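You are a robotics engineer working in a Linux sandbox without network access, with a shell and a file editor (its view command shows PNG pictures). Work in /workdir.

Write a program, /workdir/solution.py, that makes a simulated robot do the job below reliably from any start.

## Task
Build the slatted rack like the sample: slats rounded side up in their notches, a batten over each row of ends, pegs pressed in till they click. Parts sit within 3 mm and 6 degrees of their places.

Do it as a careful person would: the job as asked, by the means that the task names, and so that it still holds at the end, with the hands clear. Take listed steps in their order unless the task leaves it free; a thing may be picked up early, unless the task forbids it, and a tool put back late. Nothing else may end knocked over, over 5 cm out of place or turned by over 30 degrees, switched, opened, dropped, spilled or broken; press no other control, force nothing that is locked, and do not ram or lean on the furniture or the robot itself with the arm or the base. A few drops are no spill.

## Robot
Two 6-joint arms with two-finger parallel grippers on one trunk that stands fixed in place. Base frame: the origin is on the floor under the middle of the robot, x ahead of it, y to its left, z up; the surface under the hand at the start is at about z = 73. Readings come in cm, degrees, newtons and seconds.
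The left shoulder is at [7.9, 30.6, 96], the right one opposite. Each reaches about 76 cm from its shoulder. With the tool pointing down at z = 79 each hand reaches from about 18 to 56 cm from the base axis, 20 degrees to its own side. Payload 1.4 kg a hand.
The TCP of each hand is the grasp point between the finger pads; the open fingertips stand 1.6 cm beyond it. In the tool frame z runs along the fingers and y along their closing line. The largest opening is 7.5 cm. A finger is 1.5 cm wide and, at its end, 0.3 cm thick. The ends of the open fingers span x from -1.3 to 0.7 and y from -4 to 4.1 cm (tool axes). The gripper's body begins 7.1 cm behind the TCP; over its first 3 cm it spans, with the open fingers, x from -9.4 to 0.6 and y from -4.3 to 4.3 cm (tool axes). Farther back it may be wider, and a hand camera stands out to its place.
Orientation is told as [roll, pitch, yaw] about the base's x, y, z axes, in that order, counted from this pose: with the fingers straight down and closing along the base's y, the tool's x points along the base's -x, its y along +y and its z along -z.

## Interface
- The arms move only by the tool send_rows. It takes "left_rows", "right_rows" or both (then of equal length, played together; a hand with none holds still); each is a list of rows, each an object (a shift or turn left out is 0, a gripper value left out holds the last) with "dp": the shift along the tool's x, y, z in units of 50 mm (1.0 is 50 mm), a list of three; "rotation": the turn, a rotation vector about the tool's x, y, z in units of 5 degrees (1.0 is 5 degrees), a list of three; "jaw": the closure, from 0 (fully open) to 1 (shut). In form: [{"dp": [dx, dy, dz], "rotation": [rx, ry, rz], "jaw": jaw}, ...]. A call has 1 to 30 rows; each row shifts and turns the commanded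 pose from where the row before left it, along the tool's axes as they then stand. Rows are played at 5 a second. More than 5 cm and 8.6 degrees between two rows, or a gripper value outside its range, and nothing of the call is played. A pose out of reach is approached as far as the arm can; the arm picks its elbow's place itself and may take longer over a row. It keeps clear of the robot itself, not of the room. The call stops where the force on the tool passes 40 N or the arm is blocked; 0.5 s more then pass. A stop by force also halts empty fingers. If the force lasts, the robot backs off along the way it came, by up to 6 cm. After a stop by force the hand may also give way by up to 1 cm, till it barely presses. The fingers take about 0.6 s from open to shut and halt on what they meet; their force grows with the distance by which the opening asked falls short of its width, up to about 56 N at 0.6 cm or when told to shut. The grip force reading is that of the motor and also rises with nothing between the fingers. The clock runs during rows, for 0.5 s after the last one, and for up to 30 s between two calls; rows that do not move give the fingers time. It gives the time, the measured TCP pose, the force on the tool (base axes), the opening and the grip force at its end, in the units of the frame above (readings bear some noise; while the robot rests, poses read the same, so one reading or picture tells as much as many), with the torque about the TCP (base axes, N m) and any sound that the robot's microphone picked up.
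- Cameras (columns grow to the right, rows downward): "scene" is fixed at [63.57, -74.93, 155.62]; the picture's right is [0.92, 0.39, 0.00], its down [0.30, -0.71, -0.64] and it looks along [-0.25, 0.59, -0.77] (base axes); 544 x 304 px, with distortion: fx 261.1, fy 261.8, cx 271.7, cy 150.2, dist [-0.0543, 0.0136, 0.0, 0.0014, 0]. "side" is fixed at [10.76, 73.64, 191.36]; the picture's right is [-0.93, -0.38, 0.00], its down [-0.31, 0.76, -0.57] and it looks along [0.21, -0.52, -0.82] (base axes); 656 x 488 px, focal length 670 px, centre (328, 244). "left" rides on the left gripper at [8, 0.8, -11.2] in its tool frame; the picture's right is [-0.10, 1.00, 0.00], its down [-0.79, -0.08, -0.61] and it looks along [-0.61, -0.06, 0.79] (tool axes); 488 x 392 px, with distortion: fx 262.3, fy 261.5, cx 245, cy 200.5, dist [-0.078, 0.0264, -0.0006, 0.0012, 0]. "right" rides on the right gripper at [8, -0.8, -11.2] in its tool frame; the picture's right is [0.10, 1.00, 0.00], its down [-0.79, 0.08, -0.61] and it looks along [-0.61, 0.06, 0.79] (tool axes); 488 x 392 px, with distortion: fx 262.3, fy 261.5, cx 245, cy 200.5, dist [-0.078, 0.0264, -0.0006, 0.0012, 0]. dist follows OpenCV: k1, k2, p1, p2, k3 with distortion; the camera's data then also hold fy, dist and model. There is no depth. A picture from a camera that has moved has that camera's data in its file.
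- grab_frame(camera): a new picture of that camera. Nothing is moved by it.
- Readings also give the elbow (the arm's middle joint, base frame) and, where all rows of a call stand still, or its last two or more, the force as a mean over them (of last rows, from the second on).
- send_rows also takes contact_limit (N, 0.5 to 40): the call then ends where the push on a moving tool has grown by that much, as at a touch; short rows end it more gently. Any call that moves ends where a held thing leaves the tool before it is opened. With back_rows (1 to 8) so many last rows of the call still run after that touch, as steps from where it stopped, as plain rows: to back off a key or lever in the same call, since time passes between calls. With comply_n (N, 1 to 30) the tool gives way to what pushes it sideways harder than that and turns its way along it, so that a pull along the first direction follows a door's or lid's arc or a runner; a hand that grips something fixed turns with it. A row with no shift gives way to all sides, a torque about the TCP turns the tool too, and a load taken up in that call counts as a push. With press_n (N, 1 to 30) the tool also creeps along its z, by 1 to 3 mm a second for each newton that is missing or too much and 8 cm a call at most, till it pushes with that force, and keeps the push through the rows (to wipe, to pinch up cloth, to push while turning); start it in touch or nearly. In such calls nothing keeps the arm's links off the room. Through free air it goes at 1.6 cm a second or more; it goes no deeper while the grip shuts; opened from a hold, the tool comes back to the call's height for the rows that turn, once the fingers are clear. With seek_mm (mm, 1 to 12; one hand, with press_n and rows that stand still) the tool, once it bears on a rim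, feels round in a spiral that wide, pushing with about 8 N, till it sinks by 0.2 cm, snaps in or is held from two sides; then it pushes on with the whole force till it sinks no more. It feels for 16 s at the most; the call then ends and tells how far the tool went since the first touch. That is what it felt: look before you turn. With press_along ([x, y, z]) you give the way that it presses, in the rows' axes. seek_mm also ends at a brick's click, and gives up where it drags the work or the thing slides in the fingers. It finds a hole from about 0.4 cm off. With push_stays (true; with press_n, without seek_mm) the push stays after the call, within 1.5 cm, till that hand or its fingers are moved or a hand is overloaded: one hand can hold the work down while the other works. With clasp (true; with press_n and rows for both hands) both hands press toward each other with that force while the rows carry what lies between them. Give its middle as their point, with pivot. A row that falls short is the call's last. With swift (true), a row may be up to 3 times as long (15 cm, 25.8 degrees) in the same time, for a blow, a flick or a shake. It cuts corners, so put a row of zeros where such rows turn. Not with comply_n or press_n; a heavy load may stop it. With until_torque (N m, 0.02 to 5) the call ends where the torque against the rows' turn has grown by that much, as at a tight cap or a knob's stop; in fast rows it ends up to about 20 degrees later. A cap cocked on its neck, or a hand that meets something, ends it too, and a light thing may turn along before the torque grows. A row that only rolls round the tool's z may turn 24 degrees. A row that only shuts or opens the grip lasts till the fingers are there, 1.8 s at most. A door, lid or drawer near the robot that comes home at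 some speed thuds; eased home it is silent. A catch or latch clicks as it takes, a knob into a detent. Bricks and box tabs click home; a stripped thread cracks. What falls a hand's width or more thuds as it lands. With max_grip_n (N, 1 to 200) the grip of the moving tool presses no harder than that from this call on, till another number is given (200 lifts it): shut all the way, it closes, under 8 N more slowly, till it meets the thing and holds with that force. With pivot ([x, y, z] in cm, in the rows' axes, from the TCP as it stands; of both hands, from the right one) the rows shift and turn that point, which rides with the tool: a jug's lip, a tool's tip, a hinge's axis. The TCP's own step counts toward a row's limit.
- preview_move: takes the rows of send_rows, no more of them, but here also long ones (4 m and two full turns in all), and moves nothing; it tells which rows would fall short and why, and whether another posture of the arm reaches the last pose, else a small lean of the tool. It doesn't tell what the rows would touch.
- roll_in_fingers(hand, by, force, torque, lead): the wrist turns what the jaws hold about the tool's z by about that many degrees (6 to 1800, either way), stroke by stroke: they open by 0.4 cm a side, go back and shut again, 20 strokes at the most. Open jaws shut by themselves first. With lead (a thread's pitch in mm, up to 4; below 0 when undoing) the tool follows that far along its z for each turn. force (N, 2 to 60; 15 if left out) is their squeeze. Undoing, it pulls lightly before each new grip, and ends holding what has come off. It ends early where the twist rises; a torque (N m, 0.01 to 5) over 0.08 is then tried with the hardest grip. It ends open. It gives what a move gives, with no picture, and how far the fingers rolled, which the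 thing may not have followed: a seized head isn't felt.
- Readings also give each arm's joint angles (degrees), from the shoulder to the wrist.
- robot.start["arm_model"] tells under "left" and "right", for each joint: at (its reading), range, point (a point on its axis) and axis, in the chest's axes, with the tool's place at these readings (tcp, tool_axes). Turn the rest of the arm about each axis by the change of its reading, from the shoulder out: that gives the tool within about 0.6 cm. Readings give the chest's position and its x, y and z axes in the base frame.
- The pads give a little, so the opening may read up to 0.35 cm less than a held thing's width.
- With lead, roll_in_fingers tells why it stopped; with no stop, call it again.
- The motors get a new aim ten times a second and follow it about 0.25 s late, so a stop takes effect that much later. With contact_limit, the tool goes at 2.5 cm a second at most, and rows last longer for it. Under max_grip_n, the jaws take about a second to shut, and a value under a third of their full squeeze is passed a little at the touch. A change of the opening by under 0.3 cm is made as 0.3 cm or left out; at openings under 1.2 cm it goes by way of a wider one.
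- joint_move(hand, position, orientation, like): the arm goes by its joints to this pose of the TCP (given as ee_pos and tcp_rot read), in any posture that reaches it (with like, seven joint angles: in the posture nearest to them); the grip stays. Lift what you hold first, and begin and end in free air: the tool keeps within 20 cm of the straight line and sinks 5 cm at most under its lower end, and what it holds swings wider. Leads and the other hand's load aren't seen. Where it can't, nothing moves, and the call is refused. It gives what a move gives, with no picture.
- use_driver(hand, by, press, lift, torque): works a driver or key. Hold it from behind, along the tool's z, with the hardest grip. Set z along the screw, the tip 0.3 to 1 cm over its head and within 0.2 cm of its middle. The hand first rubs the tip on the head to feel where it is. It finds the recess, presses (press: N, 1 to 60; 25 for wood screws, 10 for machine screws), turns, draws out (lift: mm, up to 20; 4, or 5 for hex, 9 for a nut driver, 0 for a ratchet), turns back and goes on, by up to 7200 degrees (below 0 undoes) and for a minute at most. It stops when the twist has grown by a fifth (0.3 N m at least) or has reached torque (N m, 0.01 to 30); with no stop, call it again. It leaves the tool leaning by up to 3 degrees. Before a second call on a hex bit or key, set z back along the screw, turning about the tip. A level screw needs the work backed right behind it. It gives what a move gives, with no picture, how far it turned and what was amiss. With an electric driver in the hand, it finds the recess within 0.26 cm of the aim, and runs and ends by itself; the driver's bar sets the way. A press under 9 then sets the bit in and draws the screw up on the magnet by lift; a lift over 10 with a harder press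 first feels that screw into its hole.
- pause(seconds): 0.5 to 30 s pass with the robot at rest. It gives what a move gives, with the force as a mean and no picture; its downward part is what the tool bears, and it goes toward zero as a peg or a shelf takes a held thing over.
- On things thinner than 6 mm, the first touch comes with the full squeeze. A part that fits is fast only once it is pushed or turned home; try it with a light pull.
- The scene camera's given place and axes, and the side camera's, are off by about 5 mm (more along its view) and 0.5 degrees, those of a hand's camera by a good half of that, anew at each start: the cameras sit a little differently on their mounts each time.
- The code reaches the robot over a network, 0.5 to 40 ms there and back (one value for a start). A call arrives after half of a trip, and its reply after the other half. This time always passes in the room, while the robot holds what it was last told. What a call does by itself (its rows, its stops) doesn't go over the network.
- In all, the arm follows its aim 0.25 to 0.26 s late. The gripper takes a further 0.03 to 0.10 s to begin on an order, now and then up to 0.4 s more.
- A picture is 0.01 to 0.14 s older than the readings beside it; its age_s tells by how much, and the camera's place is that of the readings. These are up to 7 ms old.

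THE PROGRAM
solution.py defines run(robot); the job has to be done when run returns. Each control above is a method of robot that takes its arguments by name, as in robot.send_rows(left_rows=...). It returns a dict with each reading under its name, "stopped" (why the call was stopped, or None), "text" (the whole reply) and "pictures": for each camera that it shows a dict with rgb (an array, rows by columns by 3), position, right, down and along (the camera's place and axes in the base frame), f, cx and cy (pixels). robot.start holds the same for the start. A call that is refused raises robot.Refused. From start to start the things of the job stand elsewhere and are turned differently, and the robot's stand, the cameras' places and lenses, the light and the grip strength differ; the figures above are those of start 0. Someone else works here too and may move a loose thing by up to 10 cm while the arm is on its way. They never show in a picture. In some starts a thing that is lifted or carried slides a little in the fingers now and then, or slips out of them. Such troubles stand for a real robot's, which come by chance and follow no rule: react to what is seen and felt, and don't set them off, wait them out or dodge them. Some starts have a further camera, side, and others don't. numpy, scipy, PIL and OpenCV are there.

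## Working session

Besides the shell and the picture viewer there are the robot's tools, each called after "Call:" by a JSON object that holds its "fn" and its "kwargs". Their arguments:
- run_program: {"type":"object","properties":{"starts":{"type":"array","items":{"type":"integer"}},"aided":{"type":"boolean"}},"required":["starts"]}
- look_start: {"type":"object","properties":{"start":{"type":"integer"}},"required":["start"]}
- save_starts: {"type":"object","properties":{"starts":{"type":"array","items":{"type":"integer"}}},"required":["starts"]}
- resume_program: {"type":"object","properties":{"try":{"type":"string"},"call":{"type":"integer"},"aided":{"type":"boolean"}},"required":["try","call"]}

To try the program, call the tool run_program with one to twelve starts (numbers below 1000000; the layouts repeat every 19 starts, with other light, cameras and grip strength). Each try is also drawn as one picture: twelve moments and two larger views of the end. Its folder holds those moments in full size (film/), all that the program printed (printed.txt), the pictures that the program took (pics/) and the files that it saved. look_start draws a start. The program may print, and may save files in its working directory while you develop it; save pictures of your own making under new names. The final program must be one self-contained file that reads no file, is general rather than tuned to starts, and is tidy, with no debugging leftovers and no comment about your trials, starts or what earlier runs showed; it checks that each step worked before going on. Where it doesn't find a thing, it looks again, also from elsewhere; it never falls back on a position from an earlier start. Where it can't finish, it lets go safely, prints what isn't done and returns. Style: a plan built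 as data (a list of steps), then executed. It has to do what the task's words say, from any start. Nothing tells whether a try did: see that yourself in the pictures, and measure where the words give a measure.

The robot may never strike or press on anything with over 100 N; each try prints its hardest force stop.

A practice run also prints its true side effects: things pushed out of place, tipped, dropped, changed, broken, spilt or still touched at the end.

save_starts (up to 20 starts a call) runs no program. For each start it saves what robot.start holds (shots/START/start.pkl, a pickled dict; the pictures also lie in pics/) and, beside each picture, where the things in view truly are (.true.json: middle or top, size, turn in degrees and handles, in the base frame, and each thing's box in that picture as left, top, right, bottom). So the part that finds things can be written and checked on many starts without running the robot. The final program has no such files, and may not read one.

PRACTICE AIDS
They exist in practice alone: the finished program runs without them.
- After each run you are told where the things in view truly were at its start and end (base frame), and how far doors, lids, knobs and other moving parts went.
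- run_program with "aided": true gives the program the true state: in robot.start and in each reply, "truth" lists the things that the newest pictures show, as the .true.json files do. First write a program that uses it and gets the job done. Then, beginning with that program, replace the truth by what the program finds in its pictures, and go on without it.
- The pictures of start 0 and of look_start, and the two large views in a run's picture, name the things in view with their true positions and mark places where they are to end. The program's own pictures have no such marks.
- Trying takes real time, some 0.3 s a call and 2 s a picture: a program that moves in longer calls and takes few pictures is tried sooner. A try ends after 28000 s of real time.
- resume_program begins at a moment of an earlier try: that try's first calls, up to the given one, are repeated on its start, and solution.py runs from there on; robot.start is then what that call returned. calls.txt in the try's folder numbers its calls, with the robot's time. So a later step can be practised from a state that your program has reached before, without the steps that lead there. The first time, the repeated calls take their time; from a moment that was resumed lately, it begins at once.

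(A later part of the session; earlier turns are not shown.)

```bash
cd /workdir && cat src/e_bench.py
```

```text
# ---------------------------------------------------------------- the bench

class Place:
    """Where a part belongs, in the frame's axes."""

    def __init__(self, name, kind, where, rests_on=()):
        self.name, self.kind, self.pose, self.rests_on = name, kind, where, rests_on


SLAT_PLACES = [Place(f"slat {i + 1} from the right", kind, shift(0, y, NOTCH_FLOOR))
               for i, (kind, y) in enumerate(zip(PATTERN, NOTCH_Y))]
ROWS, SIDES = {"far": HOLE_X, "near": -HOLE_X}, {"right": -HOLE_Y, "left": HOLE_Y}
BATTEN_PLACES = [Place(f"{row} batten", "batten", shift(x, 0, FRAME_TOP) @ turn("z", 90), SLAT_PLACES)
                 for row, x in ROWS.items()]
PEG_PLACES = [Place(f"{row} {side} peg", "peg",
                    shift(x, y, FRAME_TOP + BATTEN_TOP + PEG_HEAD) @ turn("y", 90), [batten])
              for batten, (row, x) in zip(BATTEN_PLACES, ROWS.items()) for side, y in SIDES.items()]
PLACES = SLAT_PLACES + BATTEN_PLACES + PEG_PLACES

TABLE_GUESS, WORK_AREA, CHART_CELL, CLUTTER_HEIGHT = 73.0, ((12, 85), (-70, 70)), 0.5, 4.0
FRAME_BARS = [((x, -17.6, 0), (x + 2.8, 17.6, FRAME_TOP)) for x in (-10, 7.2)]
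FRAME_BARS += [((-10, y, 0), (10, y + 2.55, FRAME_TOP)) for y in (-17.6, 15.05)]
SAMPLE = [((x, -21, 0), (35, 21, top)) for x, top in ((11.5, 7), (15, 13), (19, 25))]


def skin(low, high, gap=1.6):
    """Points all over the faces of a box."""
    points = box(*(np.linspace(a, b, int((b - a) / gap) + 2) for a, b in zip(low, high)))
    return points[(np.isclose(points, low) | np.isclose(points, high)).any(1)]


HAND_BODY = np.vstack([skin((-9.4, -4.4, -13), (0.6, 4.4, -7)), skin((-9, -3.5, -27), (0, 3.5, -13), 4),
                       skin((7, -2.2, -13.1), (9.8, 2.2, -10.3)), skin((1, -1, -13), (6, 1, -11))])
ONE_FINGER = Shape(finger_solids(0, FINGER)[:len(FINGER) - 1], (1, 1, 1), gap=0.6)


def finger_points(opening):
    points = np.vstack([ONE_FINGER.points, ONE_FINGER.corners]) + (0, opening / 2, 0)
    return np.vstack([points, points * (1, -1, 1)])


def cells(points):
    """The indices of these points in the charts of the work area."""
    low, high = np.transpose(WORK_AREA)
    return tuple(((points[:, :2].clip(low, high - 1) - low) / CHART_CELL).round().astype(int).T)


class Room:
    """The obstacles on the bench as they stand now, but for those that are meant to be touched."""

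    def __init__(self, bench, without=()):
        boxes = [(bench.frame.pose, *bounds) for bounds in FRAME_BARS]
        boxes += [(bench.site, *bounds) for bounds in SAMPLE]
        boxes += [(thing.pose, thing.shape.corners.min(0), thing.shape.corners.max(0))
                  for thing in bench.things(without) if thing.kind != "frame"]
        poses, lows, highs = map(np.array, zip(*boxes))
        self.inverses = np.array([inverse(where) for where in poses])
        self.middles, self.halves = (highs + lows)[:, None] / 2, (highs - lows)[:, None] / 2
        self.table, self.clutter = bench.table, bench.clutter

    def solid_gap(self, points):
        """How far the nearest of these points is from a known thing."""
        local = points @ self.inverses[:, :3, :3].transpose(0, 2, 1) + self.inverses[:, None, :3, 3]
        beyond = abs(local - self.middles) - self.halves
        return (norm(beyond.clip(0), axis=2) + beyond.max(2).clip(None, 0)).min()

    def clutter_gap(self, points):
        """How far the nearest of these points is from what may be some other thing."""
        over = points[:, 2] - self.table - CLUTTER_HEIGHT
        return np.maximum(self.clutter[cells(points)], over).min()

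    def gap(self, tool, opening, load=None):
        """The clearance of a hand with what it holds."""
        points = [HAND_BODY, finger_points(opening)]
        if load:
            points.append(apply(load.pose, load.shape.points[::4]))
        points = apply(tool, np.vstack(points))
        return min(self.solid_gap(points), self.clutter_gap(points), points[:, 2].min() - self.table)


class Bench:
    """All that is known of the work: the frame, the parts built into it and the loose ones."""

    def __init__(self, robot):
        self.arms = [Arm(robot, "right"), Arm(robot, "left")]
        self.frame, self.built, self.loose, self.clicked = None, {}, [], set()
        self.table, self.site, self.outline, self.drawn = TABLE_GUESS, None, None, 0.0
        self.clutter = np.full(floor_grid(WORK_AREA, CHART_CELL, 0).shape[:2], np.inf)
        self.mirages = []

    def things(self, without=()):
        built = [Thing(place.kind, self.frame.pose @ where)
                 for place, where in self.built.items() if place not in without]
        return [thing for thing in (self.frame, *built, *self.loose) if thing and thing not in without]

    def level_frame(self):
        """Forgets the tilt that the frame seemed to have from the last hand pose."""
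        self.frame.pose = self.lying("frame", *self.frame.centre[:2], heading(self.frame.pose)).pose

    def lying(self, kind, x, y, yaw):
        """A thing of this kind as it would lie on the table."""
        rest = shift(z=0.96) @ turn("y", 6) if kind == "peg" else np.eye(4)
        return Thing(kind, shift(x, y, self.table) @ turn("z", yaw) @ rest)


# ---------------------------------------------------------------- getting about

MARGIN = 1.5


def route(room, arm, start, end, opening, detours=5):
    """Joint angles that lead from start to end, with detours over whatever is in the way."""
    def gap(q):
        return room.gap(arm.errors.tool(q), opening, arm.load)

    path = np.linspace(start, end, 3 + int(abs(end - start).max() / 0.04))
    gaps = np.array([gap(q) for q in path])
    if gaps.min() > min(MARGIN, gaps[0], gaps[-1]) - 0.3:
        return [end]
    tool = arm.errors.tool(path[gaps.argmin()])
    inward = np.r_[arm.chain.points[0, :2] - tool[:2, 3], 0]
    for length, share in itertools.product((2, 4, 6, 9, 12, 16, 20) if detours else (), (0, 0.5, 1)):
        via = arm.joints_for(shift(*length * (share * inward / norm(inward) + (0, 0, 1))) @ tool)
        if via is not None and gap(via) > MARGIN + 1:
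            return (route(room, arm, start, via, opening, detours - 1)
                    + route(room, arm, via, end, opening, detours - 1))
    raise Setback(f"no free way for the {arm.side} arm")


def travel(bench, arm, target, opening=None):
    """Takes an arm to a pose in free air, after parking the other one."""
    for other in bench.arms:
        if other is not arm and norm(other.tool[:3, 3] - other.parking[:3, 3]) > 8:
            way = route(Room(bench), other, other.q, other.joints_for(other.parking), other.opening)
            other.reach(way, BRISK)
    goal = arm.joints_for(target)
    if goal is None:
        raise Setback(f"the {arm.side} arm does not reach")
    way = route(Room(bench), arm, arm.q, goal, max(arm.opening, opening or 0))
    arm.reach(way, EASY if arm.load else BRISK, opening)


# ---------------------------------------------------------------- taking stock

LOOKOUTS = [[((27, 42, 95), 10, 3), ((42, 46, 97), 10, 12), ((54, 33, 96), 0, 28),
             ((40, 14, 97), -10, 12), ((27, 13, 95), -10, 3)],
            [((25, 52, 96), 35, 8), ((52, 50, 96), -10, 28), ((40, 30, 100), 0, 15),
             ((36, 2, 98), -30, 15), ((24, 22, 94), -25, 0)]]
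GAUGING = [((-12, 8, 13), 0, 15), ((-10, 14, 10), -25, 45), ((-8, 16, 13), -70, 15),
           ((-9, 20, 16), -35, 8)]
FIT_FLOOR = np.r_[[0.03] * 3, np.radians([0.12] * 3)]
SURE = 0.72


def sided(arm, position, yaw, lean):
    """A pose that is given for the left hand, mirrored for the right one."""
    return hand_pose(np.multiply(position, (1, arm.sign, 1)), yaw * arm.sign, lean)


def look_around(bench, lookouts):
    sights = []
    for arm in bench.arms:
        for lookout in lookouts:
            arm.reach([arm.joints_for(sided(arm, *lookout))], BRISK, opening=0)
            sights.append(arm.look())
        arm.reach([arm.joints_for(arm.parking)], BRISK)
    return sights


def weigh(sight, seen, floor):
    """A sighting for the calibration: the thing's pose in camera axes and the weights of it."""
    spread = np.linalg.inv(seen.certainty + 1e-6 * np.eye(6)) + np.diag(floor ** 2)
    return sight, seen.kind, inverse(sight.pose) @ seen.pose, np.linalg.cholesky(np.linalg.inv(spread)).T


def calibrate(bench, sightings):
    """Finds the errors of the arms, and the frame's pose, with which all sightings agree."""
    start = shift(*bench.frame.centre[:2], TABLE_GUESS) @ turn("z", heading(bench.frame.pose))

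    def unpack(x):
        values = Errors.USUAL + x[4:].reshape(2, -1) * Errors.DOUBT
        return dict(zip(bench.arms, values)), start @ twist([*x[:3], 0, 0, x[3]])

    def misfit(x):
        values, frame = unpack(x)
        parts = [x[2:3], x[4:]]
        for sight, kind, seen, weights in sightings:
            errors, own = sight.arm.errors, values[sight.arm]
            thing = inverse(errors.tool(sight.q, sight.drive, own)) @ frame if kind == "frame" else np.eye(4)
            parts.append(weights @ untwist(inverse(errors.mount(own) @ seen) @ thing))
        return np.concatenate(parts)

    guess = [(arm.errors.values - Errors.USUAL) / Errors.DOUBT for arm in bench.arms]
    best = least_squares(misfit, np.r_[np.zeros(4), np.ravel(guess)], loss="soft_l1", f_scale=2.5, max_nfev=8)
    values, bench.frame.pose = unpack(best.x)
    bench.table = bench.frame.centre[2]
    for arm in bench.arms:
        arm.errors.values = values[arm]


def held_things(sight):
    load = sight.arm.load
    return [Thing(load.kind, sight.tool @ load.pose)] if load else []


def fit_frame(bench, sight, guess, doubt, reach, riding=()):
    """Fits the frame from a guess of its pose, together with the parts at the riding places."""
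    parts = {place: Thing(place.kind, guess @ where) for place, where in bench.built.items()}
    riders = [parts.pop(place) for place in riding if place in parts]
    others = [*parts.values(), *bench.loose, *held_things(sight)]
    return fit([sight], Thing("frame", guess), others, doubt, reach, riders)


def seek_frame(bench, sight, doubt):
    """The frame as one sight shows it: where it was, or else wherever its colour is."""
    spots = spot([sight], "frame", [], bench.table + 2.5, ((30, 75), (-30, 30)), 1)
    guesses = [bench.frame] * bool(bench.frame) + [bench.lying("frame", *s[:3]) for s in spots]
    fits = (fit_frame(bench, sight, guess.pose, doubt * np.repeat([1, 3], 3), 14 * doubt + 4)
            for guess in guesses)
    return best_of(fits, 0.6) or Thing("frame", np.eye(4))


def find_frame(bench, sights, doubt, least):
    """Looks for the frame in each sight by itself; gives the sights with what they show."""
    found = [(sight, seek_frame(bench, sight, doubt)) for sight in sights]
    found = [(sight, seen) for sight, seen in found if seen.score > least]
    if not found:
        raise Setback("the frame is not to be seen")
    bench.frame = Thing("frame", best_of(seen for _, seen in found).pose)
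    return found


def anchored(bench, sights):
    """Finds the frame anew; gives the sights that show it, placed so that they agree on it."""
    found = find_frame(bench, sights, 0.4, 0.25)
    bench.level_frame()
    found = [(sight, seen) for sight, seen in found if norm(seen.centre - bench.frame.centre) < 1]
    for sight, seen in found:
        sight.pose = bench.frame.pose @ inverse(seen.pose) @ sight.pose
    return [sight for sight, _ in found]


def gauge_arms(bench, sights):
    """Calibrates both arms from these sights and from close looks at the frame and the fingers."""
    sightings = [weigh(sight, seen, FIT_FLOOR) for sight, seen in find_frame(bench, sights, 1, 0.5)]
    calibrate(bench, sightings)
    for arm, near_frame in itertools.product(bench.arms, GAUGING):
        bench.site = bench.frame.pose
        target = shift(*bench.frame.centre) @ sided(arm, *near_frame)
        q = arm.joints_for(target)
        if q is None or arm.slack(q) < 6 or Room(bench).gap(target, FULL_OPENING) < 3:
            continue
        travel(bench, arm, target, FULL_OPENING)
        sight = arm.look()
        frame = seek_frame(bench, sight, 1)
        sight.hidden = sight.cover([])
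        tips = fit([sight], Thing("fingertips", sight.tool), [], np.repeat([0.3, 0.4], 3), 14)
        sightings += [weigh(sight, seen, FIT_FLOOR * looseness)
                      for seen, looseness in ((frame, 1), (tips, 2)) if seen.score > 0.5]
        calibrate(bench, sightings)
    for arm in bench.arms:
        if sum(sight.arm is arm and kind == "frame" for sight, kind, *_ in sightings) < 3:
            raise Setback(f"the {arm.side} camera sees too little of the frame")


def best_sights(sights, thing):
    """The two sights that should show a thing best."""
    def merit(sight):
        corners = apply(inverse(sight.pose) @ thing.pose, thing.shape.corners)
        return sight.shows(corners).mean() ** 3 / norm(corners.mean(0))

    return sorted(sights, key=merit)[-2:]


def best_fit(sights, thing, others, doubt, reach):
    """A thing as it is fitted in the better of its two best sights, if it has its hue there."""
    fits = []
    for sight in best_sights(sights, thing):
        fits.append(fit([sight], thing, others, doubt, reach))
        fits[-1].score *= min(1, 2 * presence(sight, fits[-1], others))
    return best_of(fits)


def lying_doubt(kind, slip):
    """How far a thing on the table may be from where it is thought to be."""
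    return slip, slip, 0.3, 0.7, 6 if kind == "peg" else 0.7, 10 * slip


def likely_poses(bench, place):
    """The poses in which a part may be found at its place, the likeliest first."""
    poses = [bench.built[place]] if place in bench.built else []
    if place.kind == "peg":
        return poses + [shift(z=height) @ place.pose for height in (0, 0.6, 1.2, 1.7)]
    poses.append(place.pose)
    if place.kind == "batten":
        for angle, sign, end in itertools.product((3.5, 7, 10.5, 14), (1, -1), (-HOLE_Y, HOLE_Y)):
            poses.append(place.pose @ shift(end) @ turn("z", sign * angle) @ shift(-end))
    return poses


def see_built(bench, sights, place, doubt, reach, least=0.3):
    """Notes how a part lies at its place; tells whether it was seen there."""
    others = bench.things([place]) + held_things(sights[0])
    guesses = (Thing(place.kind, bench.frame.pose @ where) for where in likely_poses(bench, place))
    seen = best_of((best_fit(sights, guess, others, doubt, reach) for guess in guesses), 0.65)
    note("built", name=place.name, score=seen.score, known=place in bench.built)
    if seen.score > least:
        bench.built[place] = inverse(bench.frame.pose) @ seen.pose
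    return seen.score > least


def list_built_parts(bench, sights):
    """Checks the parts that were built in, and looks for others that have come to their places."""
    for place in PLACES:
        if place in bench.built or all(below in bench.built for below in place.rests_on):
            doubt, reach = (0.15, 0.15, 0.15, 1, 0.5, 0.5), 4
            if place.kind == "batten":
                doubt, reach = (0.4, 0.4, 0.03, 0.1, 0.1, 1.5), 10
            least = 0.3 if place in bench.built else 0.55
            if place not in bench.clicked and not see_built(bench, sights, place, doubt, reach, least):
                bench.built.pop(place, None)


def chart_colour(bench, sights):
    """Where the work area shows something coloured that is not a known part."""
    grid = floor_grid(WORK_AREA, CHART_CELL, bench.table + 1.5)
    tints = [norm(hues(sight.image) - TABLE_HUE, axis=2) - 0.45 for sight in sights]
    charts = np.array([chart(*pair, grid, bench.things()) for pair in zip(sights, tints)])
    return ((charts > 0).sum(0) > 2 * (charts < 0).sum(0)).astype(np.uint8)


def chart_clutter(bench, sights):
    """Maps how far each spot of the table is outside of the things that are no parts."""
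    coloured = cv2.morphologyEx(chart_colour(bench, sights), cv2.MORPH_OPEN, np.ones((4, 4)))
    inside, outside = (cv2.distanceTransform(m, cv2.DIST_L2, 3) for m in (coloured, 1 - coloured))
    bench.clutter = (outside - inside) * CHART_CELL


def list_loose_parts(bench, sights):
    """Lists as many things of each kind as are still wanted, scored by how sure they are."""
    crowded = cv2.blur(chart_colour(bench, sights).astype(np.float32), (15, 15))
    for kind in ("batten", "green slat", "pale slat", "peg"):
        wanted = sum(place.kind == kind and place not in bench.built for place in PLACES)
        spots = spot(sights, kind, bench.things(), bench.table + 0.8, WORK_AREA, 2 * wanted + 1)
        found = []
        for x, y, yaw, likelihood in spots * bool(wanted):
            guess = bench.lying(kind, x, y, yaw)
            behind, aside, _ = apply(inverse(bench.site), guess.centre)
            if crowded[cells(guess.centre[None])] > 0.8 or (behind > 11.5 and abs(aside) < 21):
                continue
            seen = best_fit(sights, guess, bench.things(), lying_doubt(kind, 1), 7)
            note("spotted", kind=kind, x=x, y=y, yaw=yaw, likelihood=likelihood, score=seen.score)
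            misled = sum(old.kind == kind and norm(old.centre - seen.centre) < 2 for old in bench.mirages)
            seen.score = likelihood * (0.5 + seen.score) * 0.75 ** misled
            found += [seen] * int(seen.score > 0.4)
        bench.loose += sorted(found, key=lambda thing: -thing.score)[:wanted]


def take_stock(bench):
    """Looks the table over, from other places too if need be, till all parts are surely found."""
    sights = []
    for lookouts in LOOKOUTS:
        sights += look_around(bench, lookouts)
        bench.loose = []
        if bench.outline is None:
            gauge_arms(bench, sights)
        for sight in sights:
            sight.place()
        list_built_parts(bench, anchored(bench, sights))
        list_loose_parts(bench, sights)
        chart_clutter(bench, sights)
        sure = [thing for thing in bench.loose if thing.score > SURE]
        if bench.outline is None:
            corners = np.vstack([apply(t.pose, t.shape.corners) for t in (bench.frame, *sure)])
            bench.outline = ConvexHull(corners[:, :2]).equations
        if len(sure) + len(bench.built) == len(PLACES):
            return
```

```bash
cd /workdir && sed -n 1,330p src/f_steps.py
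```

```text
# ---------------------------------------------------------------- taking and putting down

HOVER, SPARE = 4.5, 1.3
TIPS, FINGER_ENDS = np.array([(0, 0, 1.6), (3, 0, 1.6), (0, 3, 1.6)]), box((-1.1, 0.6), [0], [1.6])
WRIST_AND_TIPS, TRUNK_X = np.vstack([TIPS, (0, 0, -15)]), 18


class Grip:
    """A way to take a lying thing: where along it, and how the hand is turned and leant.

    The fingertips go to a height above the thing's origin. A grip that is askew turns the thing.
    """

    def __init__(self, width, along, yaw, lean, height, cost, skew=0):
        self.width, self.pad, self.yaw, self.lean = width, np.array([along, 0, 0]), yaw, lean
        self.height, self.cost, self.skew = height, cost, skew
        self.opening = width + SPARE + abs(skew) / 16

    def tool(self, thing):
        tool = hand_pose((0, 0, 0), heading(thing.pose) + self.yaw + self.skew, self.lean)
        lowest, pad = apply(tool, ONE_FINGER.corners)[:, 2].min(), apply(thing.pose, self.pad)
        tool[:3, 3] = pad - apply(tool, (-0.2, 0, 0.9))
        tool[2, 3] = pad[2] + self.height - lowest
        return tool

    def load(self, thing, tool=None):
        """The thing in tool axes, once the closing fingers have squared and centred it."""
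        pad = apply(thing.pose, self.pad)
        turned_thing = shift(*pad) @ turn("z", self.skew) @ shift(*-pad) @ thing.pose
        held = inverse(self.tool(thing) if tool is None else tool) @ turned_thing
        held[1, :3] = held[1, :3].round()
        rotation = squared_up(held[:3, :3])
        return Thing(thing.kind, pose(rotation, (held[0, 3], -rotation[1] @ self.pad, held[2, 3])))


def slat_grips(width, ends):
    """Grips near the end that points to the camera, so that the slat stays in view."""
    return [Grip(width, sign * along, yaw, lean, 0.1, cost + abs(lean - 22) ** 2 / 60 + abs(skew) / 2, skew)
            for sign, yaw in ((-1, 0), (1, 180)) for along, cost, skew in ends
            for lean in (12, 22, 32, 42, 50)]


SLAT_KINDS = ("green slat", "pale slat")
GRIPS = {kind: slat_grips(WIDTH[kind], ((4, 0, 0), (5, 1, 0), (7.5, 5, 0))) for kind in SLAT_KINDS}
GRIPS["batten"] = [Grip(WIDTH["batten"], along, yaw, lean, 0.2, abs(lean - 20) / 10)
                   for along, yaw in ((-10.5, 0), (10.5, 180)) for lean in (10, 20, 30, 40)]
GRIPS["peg"] = [Grip(WIDTH["peg"], -0.45, yaw, lean, -0.85, cost)
                for yaw, lean, cost in ((180, -39, 0), (180, -30, 1), (180, -10, 3), (180, 10, 5),
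                                        (0, -30, 5), (0, -10, 3), (0, 10, 3), (0, 30, 5))]
# Grips that serve only to lay a thing elsewhere.
ROUGH_GRIPS = {kind: slat_grips(WIDTH[kind], ((0, 0, 0), (7.5, 5, 25), (7.5, 5, -25)))
               for kind in SLAT_KINDS}
ROUGH_GRIPS["batten"] = [Grip(WIDTH["batten"], along, yaw, lean, 0.2, 5)
                         for along in (-5, 0, 5) for yaw in (0, 180) for lean in (0, 20, 40)]
ROUGH_GRIPS["peg"] = [Grip(WIDTH["peg"], -0.45, 180, 30, -0.85, 5)] + [
    Grip(PEG_HEAD + PEG_TIP, (PEG_TIP - PEG_HEAD) / 2, yaw, lean, -0.7, 18)
    for yaw in (90, 270) for lean in (-10, 10, 25, 38)]


def above(where, height=HOVER):
    return shift(z=height) @ where


def cheapest(options):
    """The option with the least cost (its first entry), or None if none is possible."""
    return min((o for o in options if o and o[0] < np.inf), key=lambda o: o[0], default=None)


def strain(arm, room, tool, opening):
    """How awkward a pose is for an arm, the more so if it failed there; infinite if impossible."""
    q = arm.joints_for(tool)
    if q is None:
        return np.inf
    body, fingers = apply(tool, HAND_BODY), apply(tool, finger_points(opening))
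    body_gap = min(room.solid_gap(body), body[:, 2].min() - room.table)
    finger_gap = room.solid_gap(fingers)
    if body_gap < 0.4 or finger_gap < 0.05 or (hovering := arm.joints_for(above(tool))) is None:
        return np.inf
    cramp = max(0, 9 - min(arm.slack(q), arm.slack(hovering) + 2)) ** 2 / 5
    tightness = 3 * max(0, 1 - body_gap) + 8 * max(0, 0.4 - finger_gap)
    clutter = 8 * np.clip(0.4 - room.clutter_gap(np.vstack([body, fingers])), 0, 2.5)
    apart = [norm(apply(tool - old, WRIST_AND_TIPS), axis=1).max() for old in arm.tried]
    failures = 6 * np.exp(-(np.array(apart) / 3) ** 2).sum()
    return cramp + tightness + clutter + failures + 2 * max(0, TRUNK_X - body[:, 0].min())


def takes(room, thing, ways):
    """Those of the ways (cost, arm, grip) in which a thing can be taken, with their whole cost."""
    for cost, arm, grip in ways:
        cost += strain(arm, room, grip.tool(thing), grip.opening)
        if cost < np.inf:
            yield cost, arm, grip


def see_loose(bench, arm, thing, slip):
    """Looks at a loose thing and notes where it lies."""
    sight, doubt = arm.look(), lying_doubt(thing.kind, slip)
    seen = fit([sight], thing, bench.things([thing]), doubt, 20 if slip > 0.3 else 7)
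    if seen.score < (0.2 if thing.kind == "peg" else 0.35):
        bench.mirages.append(thing)
        raise Setback(f"the {thing.kind} is not where it was")
    thing.pose = seen.pose
    return sight


def rest_peg(peg, sight, floor):
    """Corrects what one sight tells badly, a peg's tilt and distance, by how it rests on a floor."""
    seen = -np.degrees(np.arcsin(peg.pose[2, 0]))
    tilt = min(PEG_RESTS, key=lambda rest: abs(rest - seen))
    height = floor - apply(turn("y", tilt), peg.shape.corners)[:, 2].min()
    ray = peg.centre - sight.pose[:3, 3]
    note("tilt", tilt=seen, dz=height - peg.centre[2], at=peg.centre)
    peg.pose = shift(*ray / ray[2] * (height - peg.centre[2])) @ peg.pose @ turn("y", tilt - seen)


def pick(bench, arm, thing, grip):
    arm.tried.append(grip.tool(thing))
    travel(bench, arm, above(grip.tool(thing)), grip.opening)
    see_loose(bench, arm, thing, 0.7)
    arm.move([above(grip.tool(thing), 2.4)], EASY)
    sight = see_loose(bench, arm, thing, 0.3)
    arm.settle(above(grip.tool(thing), 0.5), TIPS, 0.2)
    arm.move([above(grip.tool(thing), -0.7 * (thing.kind == "peg"))], touching=True)
    if thing.kind == "peg":
        rest_peg(thing, sight, apply(arm.tool, FINGER_ENDS)[:, 2].min())
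    arm.grip(0)
    if not grip.width - 0.5 < arm.opening < grip.width + 0.2:
        arm.grip(grip.opening)
        raise Setback(f"the fingers missed the {thing.kind}")
    bench.loose.remove(thing)
    arm.load, arm.origin = grip.load(thing, arm.tool), arm.tool
    arm.move([above(arm.tool, 1), above(arm.tool)], 0.3)
    see_load(bench, arm, arm.look(), settled=False)


def see_load(bench, arm, sight, settled=True):
    """Notes how the load lies in the fingers, seeking farther if it seems to have slid.

    Tells whether it was seen, as far as it should be in view.
    """
    held, others = Thing(arm.load.kind, sight.tool @ arm.load.pose), bench.things()
    seen = fit([sight], held, others, (0.1, 0.03, 0.1, 0.3, 0.5, 0.1), 4) if settled else held
    if settled and seen.certainty is None:
        return True
    if seen.score < 0.6:
        tilt, swings = (0.7, [0]) if held.kind == "peg" else (3, (0, 6, -6, 14, -14, 25, -25))
        guesses = (sight.tool @ shift(z=1) @ turn("y", swing) @ shift(z=-1) @ arm.load.pose
                   for swing in swings)
        slid = best_of((fit([sight], Thing(held.kind, guess), others, (0.3, 0.1, 0.3, 1, tilt, 0.7), 10)
                        for guess in guesses), 0.5)
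        seen = slid if slid.score > seen.score + 0.15 else seen
    if held.kind == "peg":
        camera = sight.pose[:3, 3]
        ray = seen.centre - camera
        seen.pose[:3, 3] = camera + ray * norm(held.centre - camera) / norm(ray)
    if seen.score > 0.2:
        arm.load.pose = inverse(sight.tool) @ seen.pose
    return seen.score > 0.2


def let_go(arm, spare=SPARE):
    """Opens the fingers and lifts them clear; gives the load as it then lies."""
    thing = Thing(arm.load.kind, arm.tool @ arm.load.pose, 1.0)
    arm.load = None
    arm.grip(arm.opening + 0.1 + spare)
    arm.move([above(arm.tool, 1.8), above(arm.tool)], 0.3, touching=True)
    return thing


def laying(bench, load, spot):
    """The tool's pose when it lays its load down as the thing at a spot lies."""
    tool = spot.pose @ inverse(load.pose)
    points = apply(tool, np.vstack([apply(load.pose, load.shape.corners), FINGER_ENDS]))
    return above(tool, bench.table - points[:, 2].min())


def put_down(bench, arm, tool):
    travel(bench, arm, above(tool))
    arm.move([above(tool, 0.6)], 0.3)
    arm.move([above(tool, -0.1)], touching=True)
    bench.loose.append(let_go(arm))


def free_spots(bench, room, kind, near):
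    """A thing of this kind laid in turn at each free spot of the table, the nearest first."""
    spots = floor_grid(WORK_AREA, 4, 1).reshape(-1, 3)
    spots = sorted(spots[(spots @ bench.outline.T).max(1) < -3, :2], key=lambda s: norm(s - near[:2]))
    for (x, y), yaw in itertools.product(spots, range(0, 360, 30)):
        thing = bench.lying(kind, x, y, yaw)
        points = apply(thing.pose, thing.shape.points[::4])
        on_table = (np.c_[points[:, :2], np.ones(len(points))] @ bench.outline.T).max() < 0
        in_frame = (abs(apply(inverse(bench.frame.pose), thing.centre)[:2]) < FRAME_HALF).all()
        if on_table and not in_frame and min(room.solid_gap(points), room.clutter_gap(points)) > 2:
            yield thing


def handier_spot(bench, thing, wanted):
    """The cheapest way (cost, arm, grip, thing, spot) to lay a thing where a wanted way takes it.

    If there is none, it is the way to bring the thing between the two arms.
    """
    room = Room(bench, [thing])
    ways = [(grip.cost / 3, arm, grip) for arm in bench.arms
            for grip in GRIPS[thing.kind] + ROUGH_GRIPS[thing.kind]]
    ways = sorted(takes(room, thing, ways), key=lambda way: way[0])[:6]
    front, options = apply(bench.frame.pose, (-FRAME_HALF[0] - 5, 0, 0)), []
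    for spot in itertools.islice(free_spots(bench, room, thing.kind, front), 600 * bool(ways)):
        then = cheapest(takes(room, spot, wanted))
        if then or not options:
            first = cheapest((cost + strain(arm, room, laying(bench, grip.load(thing), spot), grip.opening),
                              arm, grip) for cost, arm, grip in ways)
            options += [(first[0] + (then[0] if then else 100), *first[1:], thing, spot)] if first else []
        if len(options) > 12:
            break
    return cheapest(options)


def best_seat(bench, arm, room, seats, load):
    """The seat (of the pairs of cost and pose) to which an arm best brings a load."""
    held = inverse(load.pose)
    return cheapest((cost + strain(arm, room, bench.frame.pose @ seat @ held, WIDTH[load.kind]), seat)
                    for cost, seat in seats)


def fetch(bench, kind, seats):
    """Takes a part so that one of the seats is in reach, laying it handier first if that pays."""
    room, model = Room(bench, bench.loose), bench.lying(kind, 0, 0, 0)
    wanted = [(grip.cost + seat[0], arm, grip) for grip in GRIPS[kind] for arm in bench.arms
              if (seat := best_seat(bench, arm, room, seats, grip.load(model)))]
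    wanted.sort(key=lambda way: way[0])
    for relays in range(4):
        parts = sorted((t for t in bench.loose if t.kind == kind), key=lambda t: t.centre[1])
        way = cheapest((cost + 2 * rank + 20 * (thing.score < SURE), arm, grip, thing)
                       for rank, thing in enumerate(parts)
                       for cost, arm, grip in takes(Room(bench, [thing]), thing, wanted))
        relay = None
        if wanted and (not way or way[0] > wanted[0][0] + 10 + 10 * relays):
            relay = cheapest(handier_spot(bench, thing, wanted[:5]) for thing in parts[:-3:-1])
        if relay and (not way or relay[0] + 8 < way[0]):
            _, arm, grip, thing, spot = relay
            note("relay", side=arm.side, cost=relay[0], direct=way and way[0], yaw=grip.yaw, lean=grip.lean, skew=grip.skew, at=thing.centre, to=spot.centre, heading=heading(spot.pose))
            pick(bench, arm, thing, grip)
            put_down(bench, arm, laying(bench, arm.load, spot))
        elif way:
            _, arm, grip, thing = way
            note("fetch", side=arm.side, cost=way[0], least=wanted[0][0], along=grip.pad[0], yaw=grip.yaw, lean=grip.lean, at=thing.centre)
            pick(bench, arm, thing, grip)
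            seat = best_seat(bench, arm, Room(bench), seats, arm.load)
            if not seat:
                raise Setback(f"the {kind} lies badly in the fingers")
            arm.tried.append(holding_at(bench, arm, seat[1]))
            return arm, seat[1]
        else:
            break
    raise Setback(f"no {kind} can be brought to its place")


# ---------------------------------------------------------------- working by eye

def see_frame(bench, sight, moved=None):
    """Fits the frame, together with the battens on it unless they have just been moved."""
    riding = [place for place in BATTEN_PLACES if place is not moved]
    seen = fit_frame(bench, sight, bench.frame.pose, (0.5, 0.5, 0.4, 1.2, 1.2, 1.2), 10, riding)
    if seen.score < 0.25:
        raise Setback("the frame is not where it was")
    bench.frame.pose = seen.pose


def watch(bench, arm):
    """Looks at the frame and the load together; gives the load's pose in the frame's axes."""
    sight = arm.look()
    see_frame(bench, sight)
    if not see_load(bench, arm, sight):
        raise Setback(f"the {arm.load.kind} is not to be seen in the fingers")
    return inverse(bench.frame.pose) @ sight.tool @ arm.load.pose


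def holding_at(bench, arm, where):
    """The tool's pose when its load is at a pose in the frame's axes."""
    return bench.frame.pose @ where @ inverse(arm.load.pose)


def steer(bench, arm, where, points, tolerance):
    """Brings these points of the load to where they belong, by eye."""
    for _ in range(3):
        now = watch(bench, arm)
        note("steer", miss=apply(now, points) - apply(where, points))
        if within(tolerance, now, where, points):
            return
        arm.settle(holding_at(bench, arm, where), apply(arm.load.pose, points), 0.8 * np.array(tolerance))


# ---------------------------------------------------------------- the slats

SLAT_ENDS, NOTCH_DEPTH = box((-SLAT_HALF, SLAT_HALF), [0], [0]), FRAME_TOP - NOTCH_FLOOR


def seat_slat(bench, place):
    """Dips the near end into its notch, draws it against the wall and lowers the far end."""
    arm, seat = fetch(bench, place.kind, [(0, above(place.pose, 0.4) @ turn("z", flip)) for flip in (0, 180)])

    def slat(ahead, near, far):
        slope = turn("y", np.degrees((near - far) / (2 * SLAT_HALF)))
        return shift(ahead, 0, (near + far) / 2) @ place.pose @ slope @ pose(seat[:3, :3])

    start = slat(0.4, NOTCH_DEPTH + 0.4, NOTCH_DEPTH + 1.5)
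    travel(bench, arm, holding_at(bench, arm, above(start, 1.5)))
    for _ in range(5):
        steer(bench, arm, start, SLAT_ENDS, (0.35, 0.15, 0.3))
        way = (slat(0.4, 0.5, NOTCH_DEPTH + 0.4), slat(-0.5, 0.5, NOTCH_DEPTH + 0.4),
               slat(-0.5, 0.35, 0), slat(0, 0.15, 0.1))
        arm.move([holding_at(bench, arm, where) for where in way], touching=True)
        miss = apply(watch(bench, arm), SLAT_ENDS) - apply(slat(0, 0, 0), SLAT_ENDS)
        note("peck", miss=miss)
        if miss[:, 2].max() < NOTCH_DEPTH - 0.4:
            break
        arm.move([holding_at(bench, arm, where) for where in (way[0], start)], touching=True)
    else:
        raise Setback("the slat does not go into its notches")
    let_go(arm, 0.5)
    bench.built[place] = place.pose
    sight = arm.look()
    see_frame(bench, sight)
    seen = see_built(bench, [sight], place, (0.2, 0.2, 0.3, 3, 2, 1), 10)
    note("seated", miss=apply(bench.built[place], SLAT_ENDS) - apply(place.pose, SLAT_ENDS))
    if not seen or not within((0.8, 0.5, 0.7), bench.built[place], place.pose, SLAT_ENDS):
        del bench.built[place]
        raise Setback(f"the {place.name} does not lie in its notches")
```

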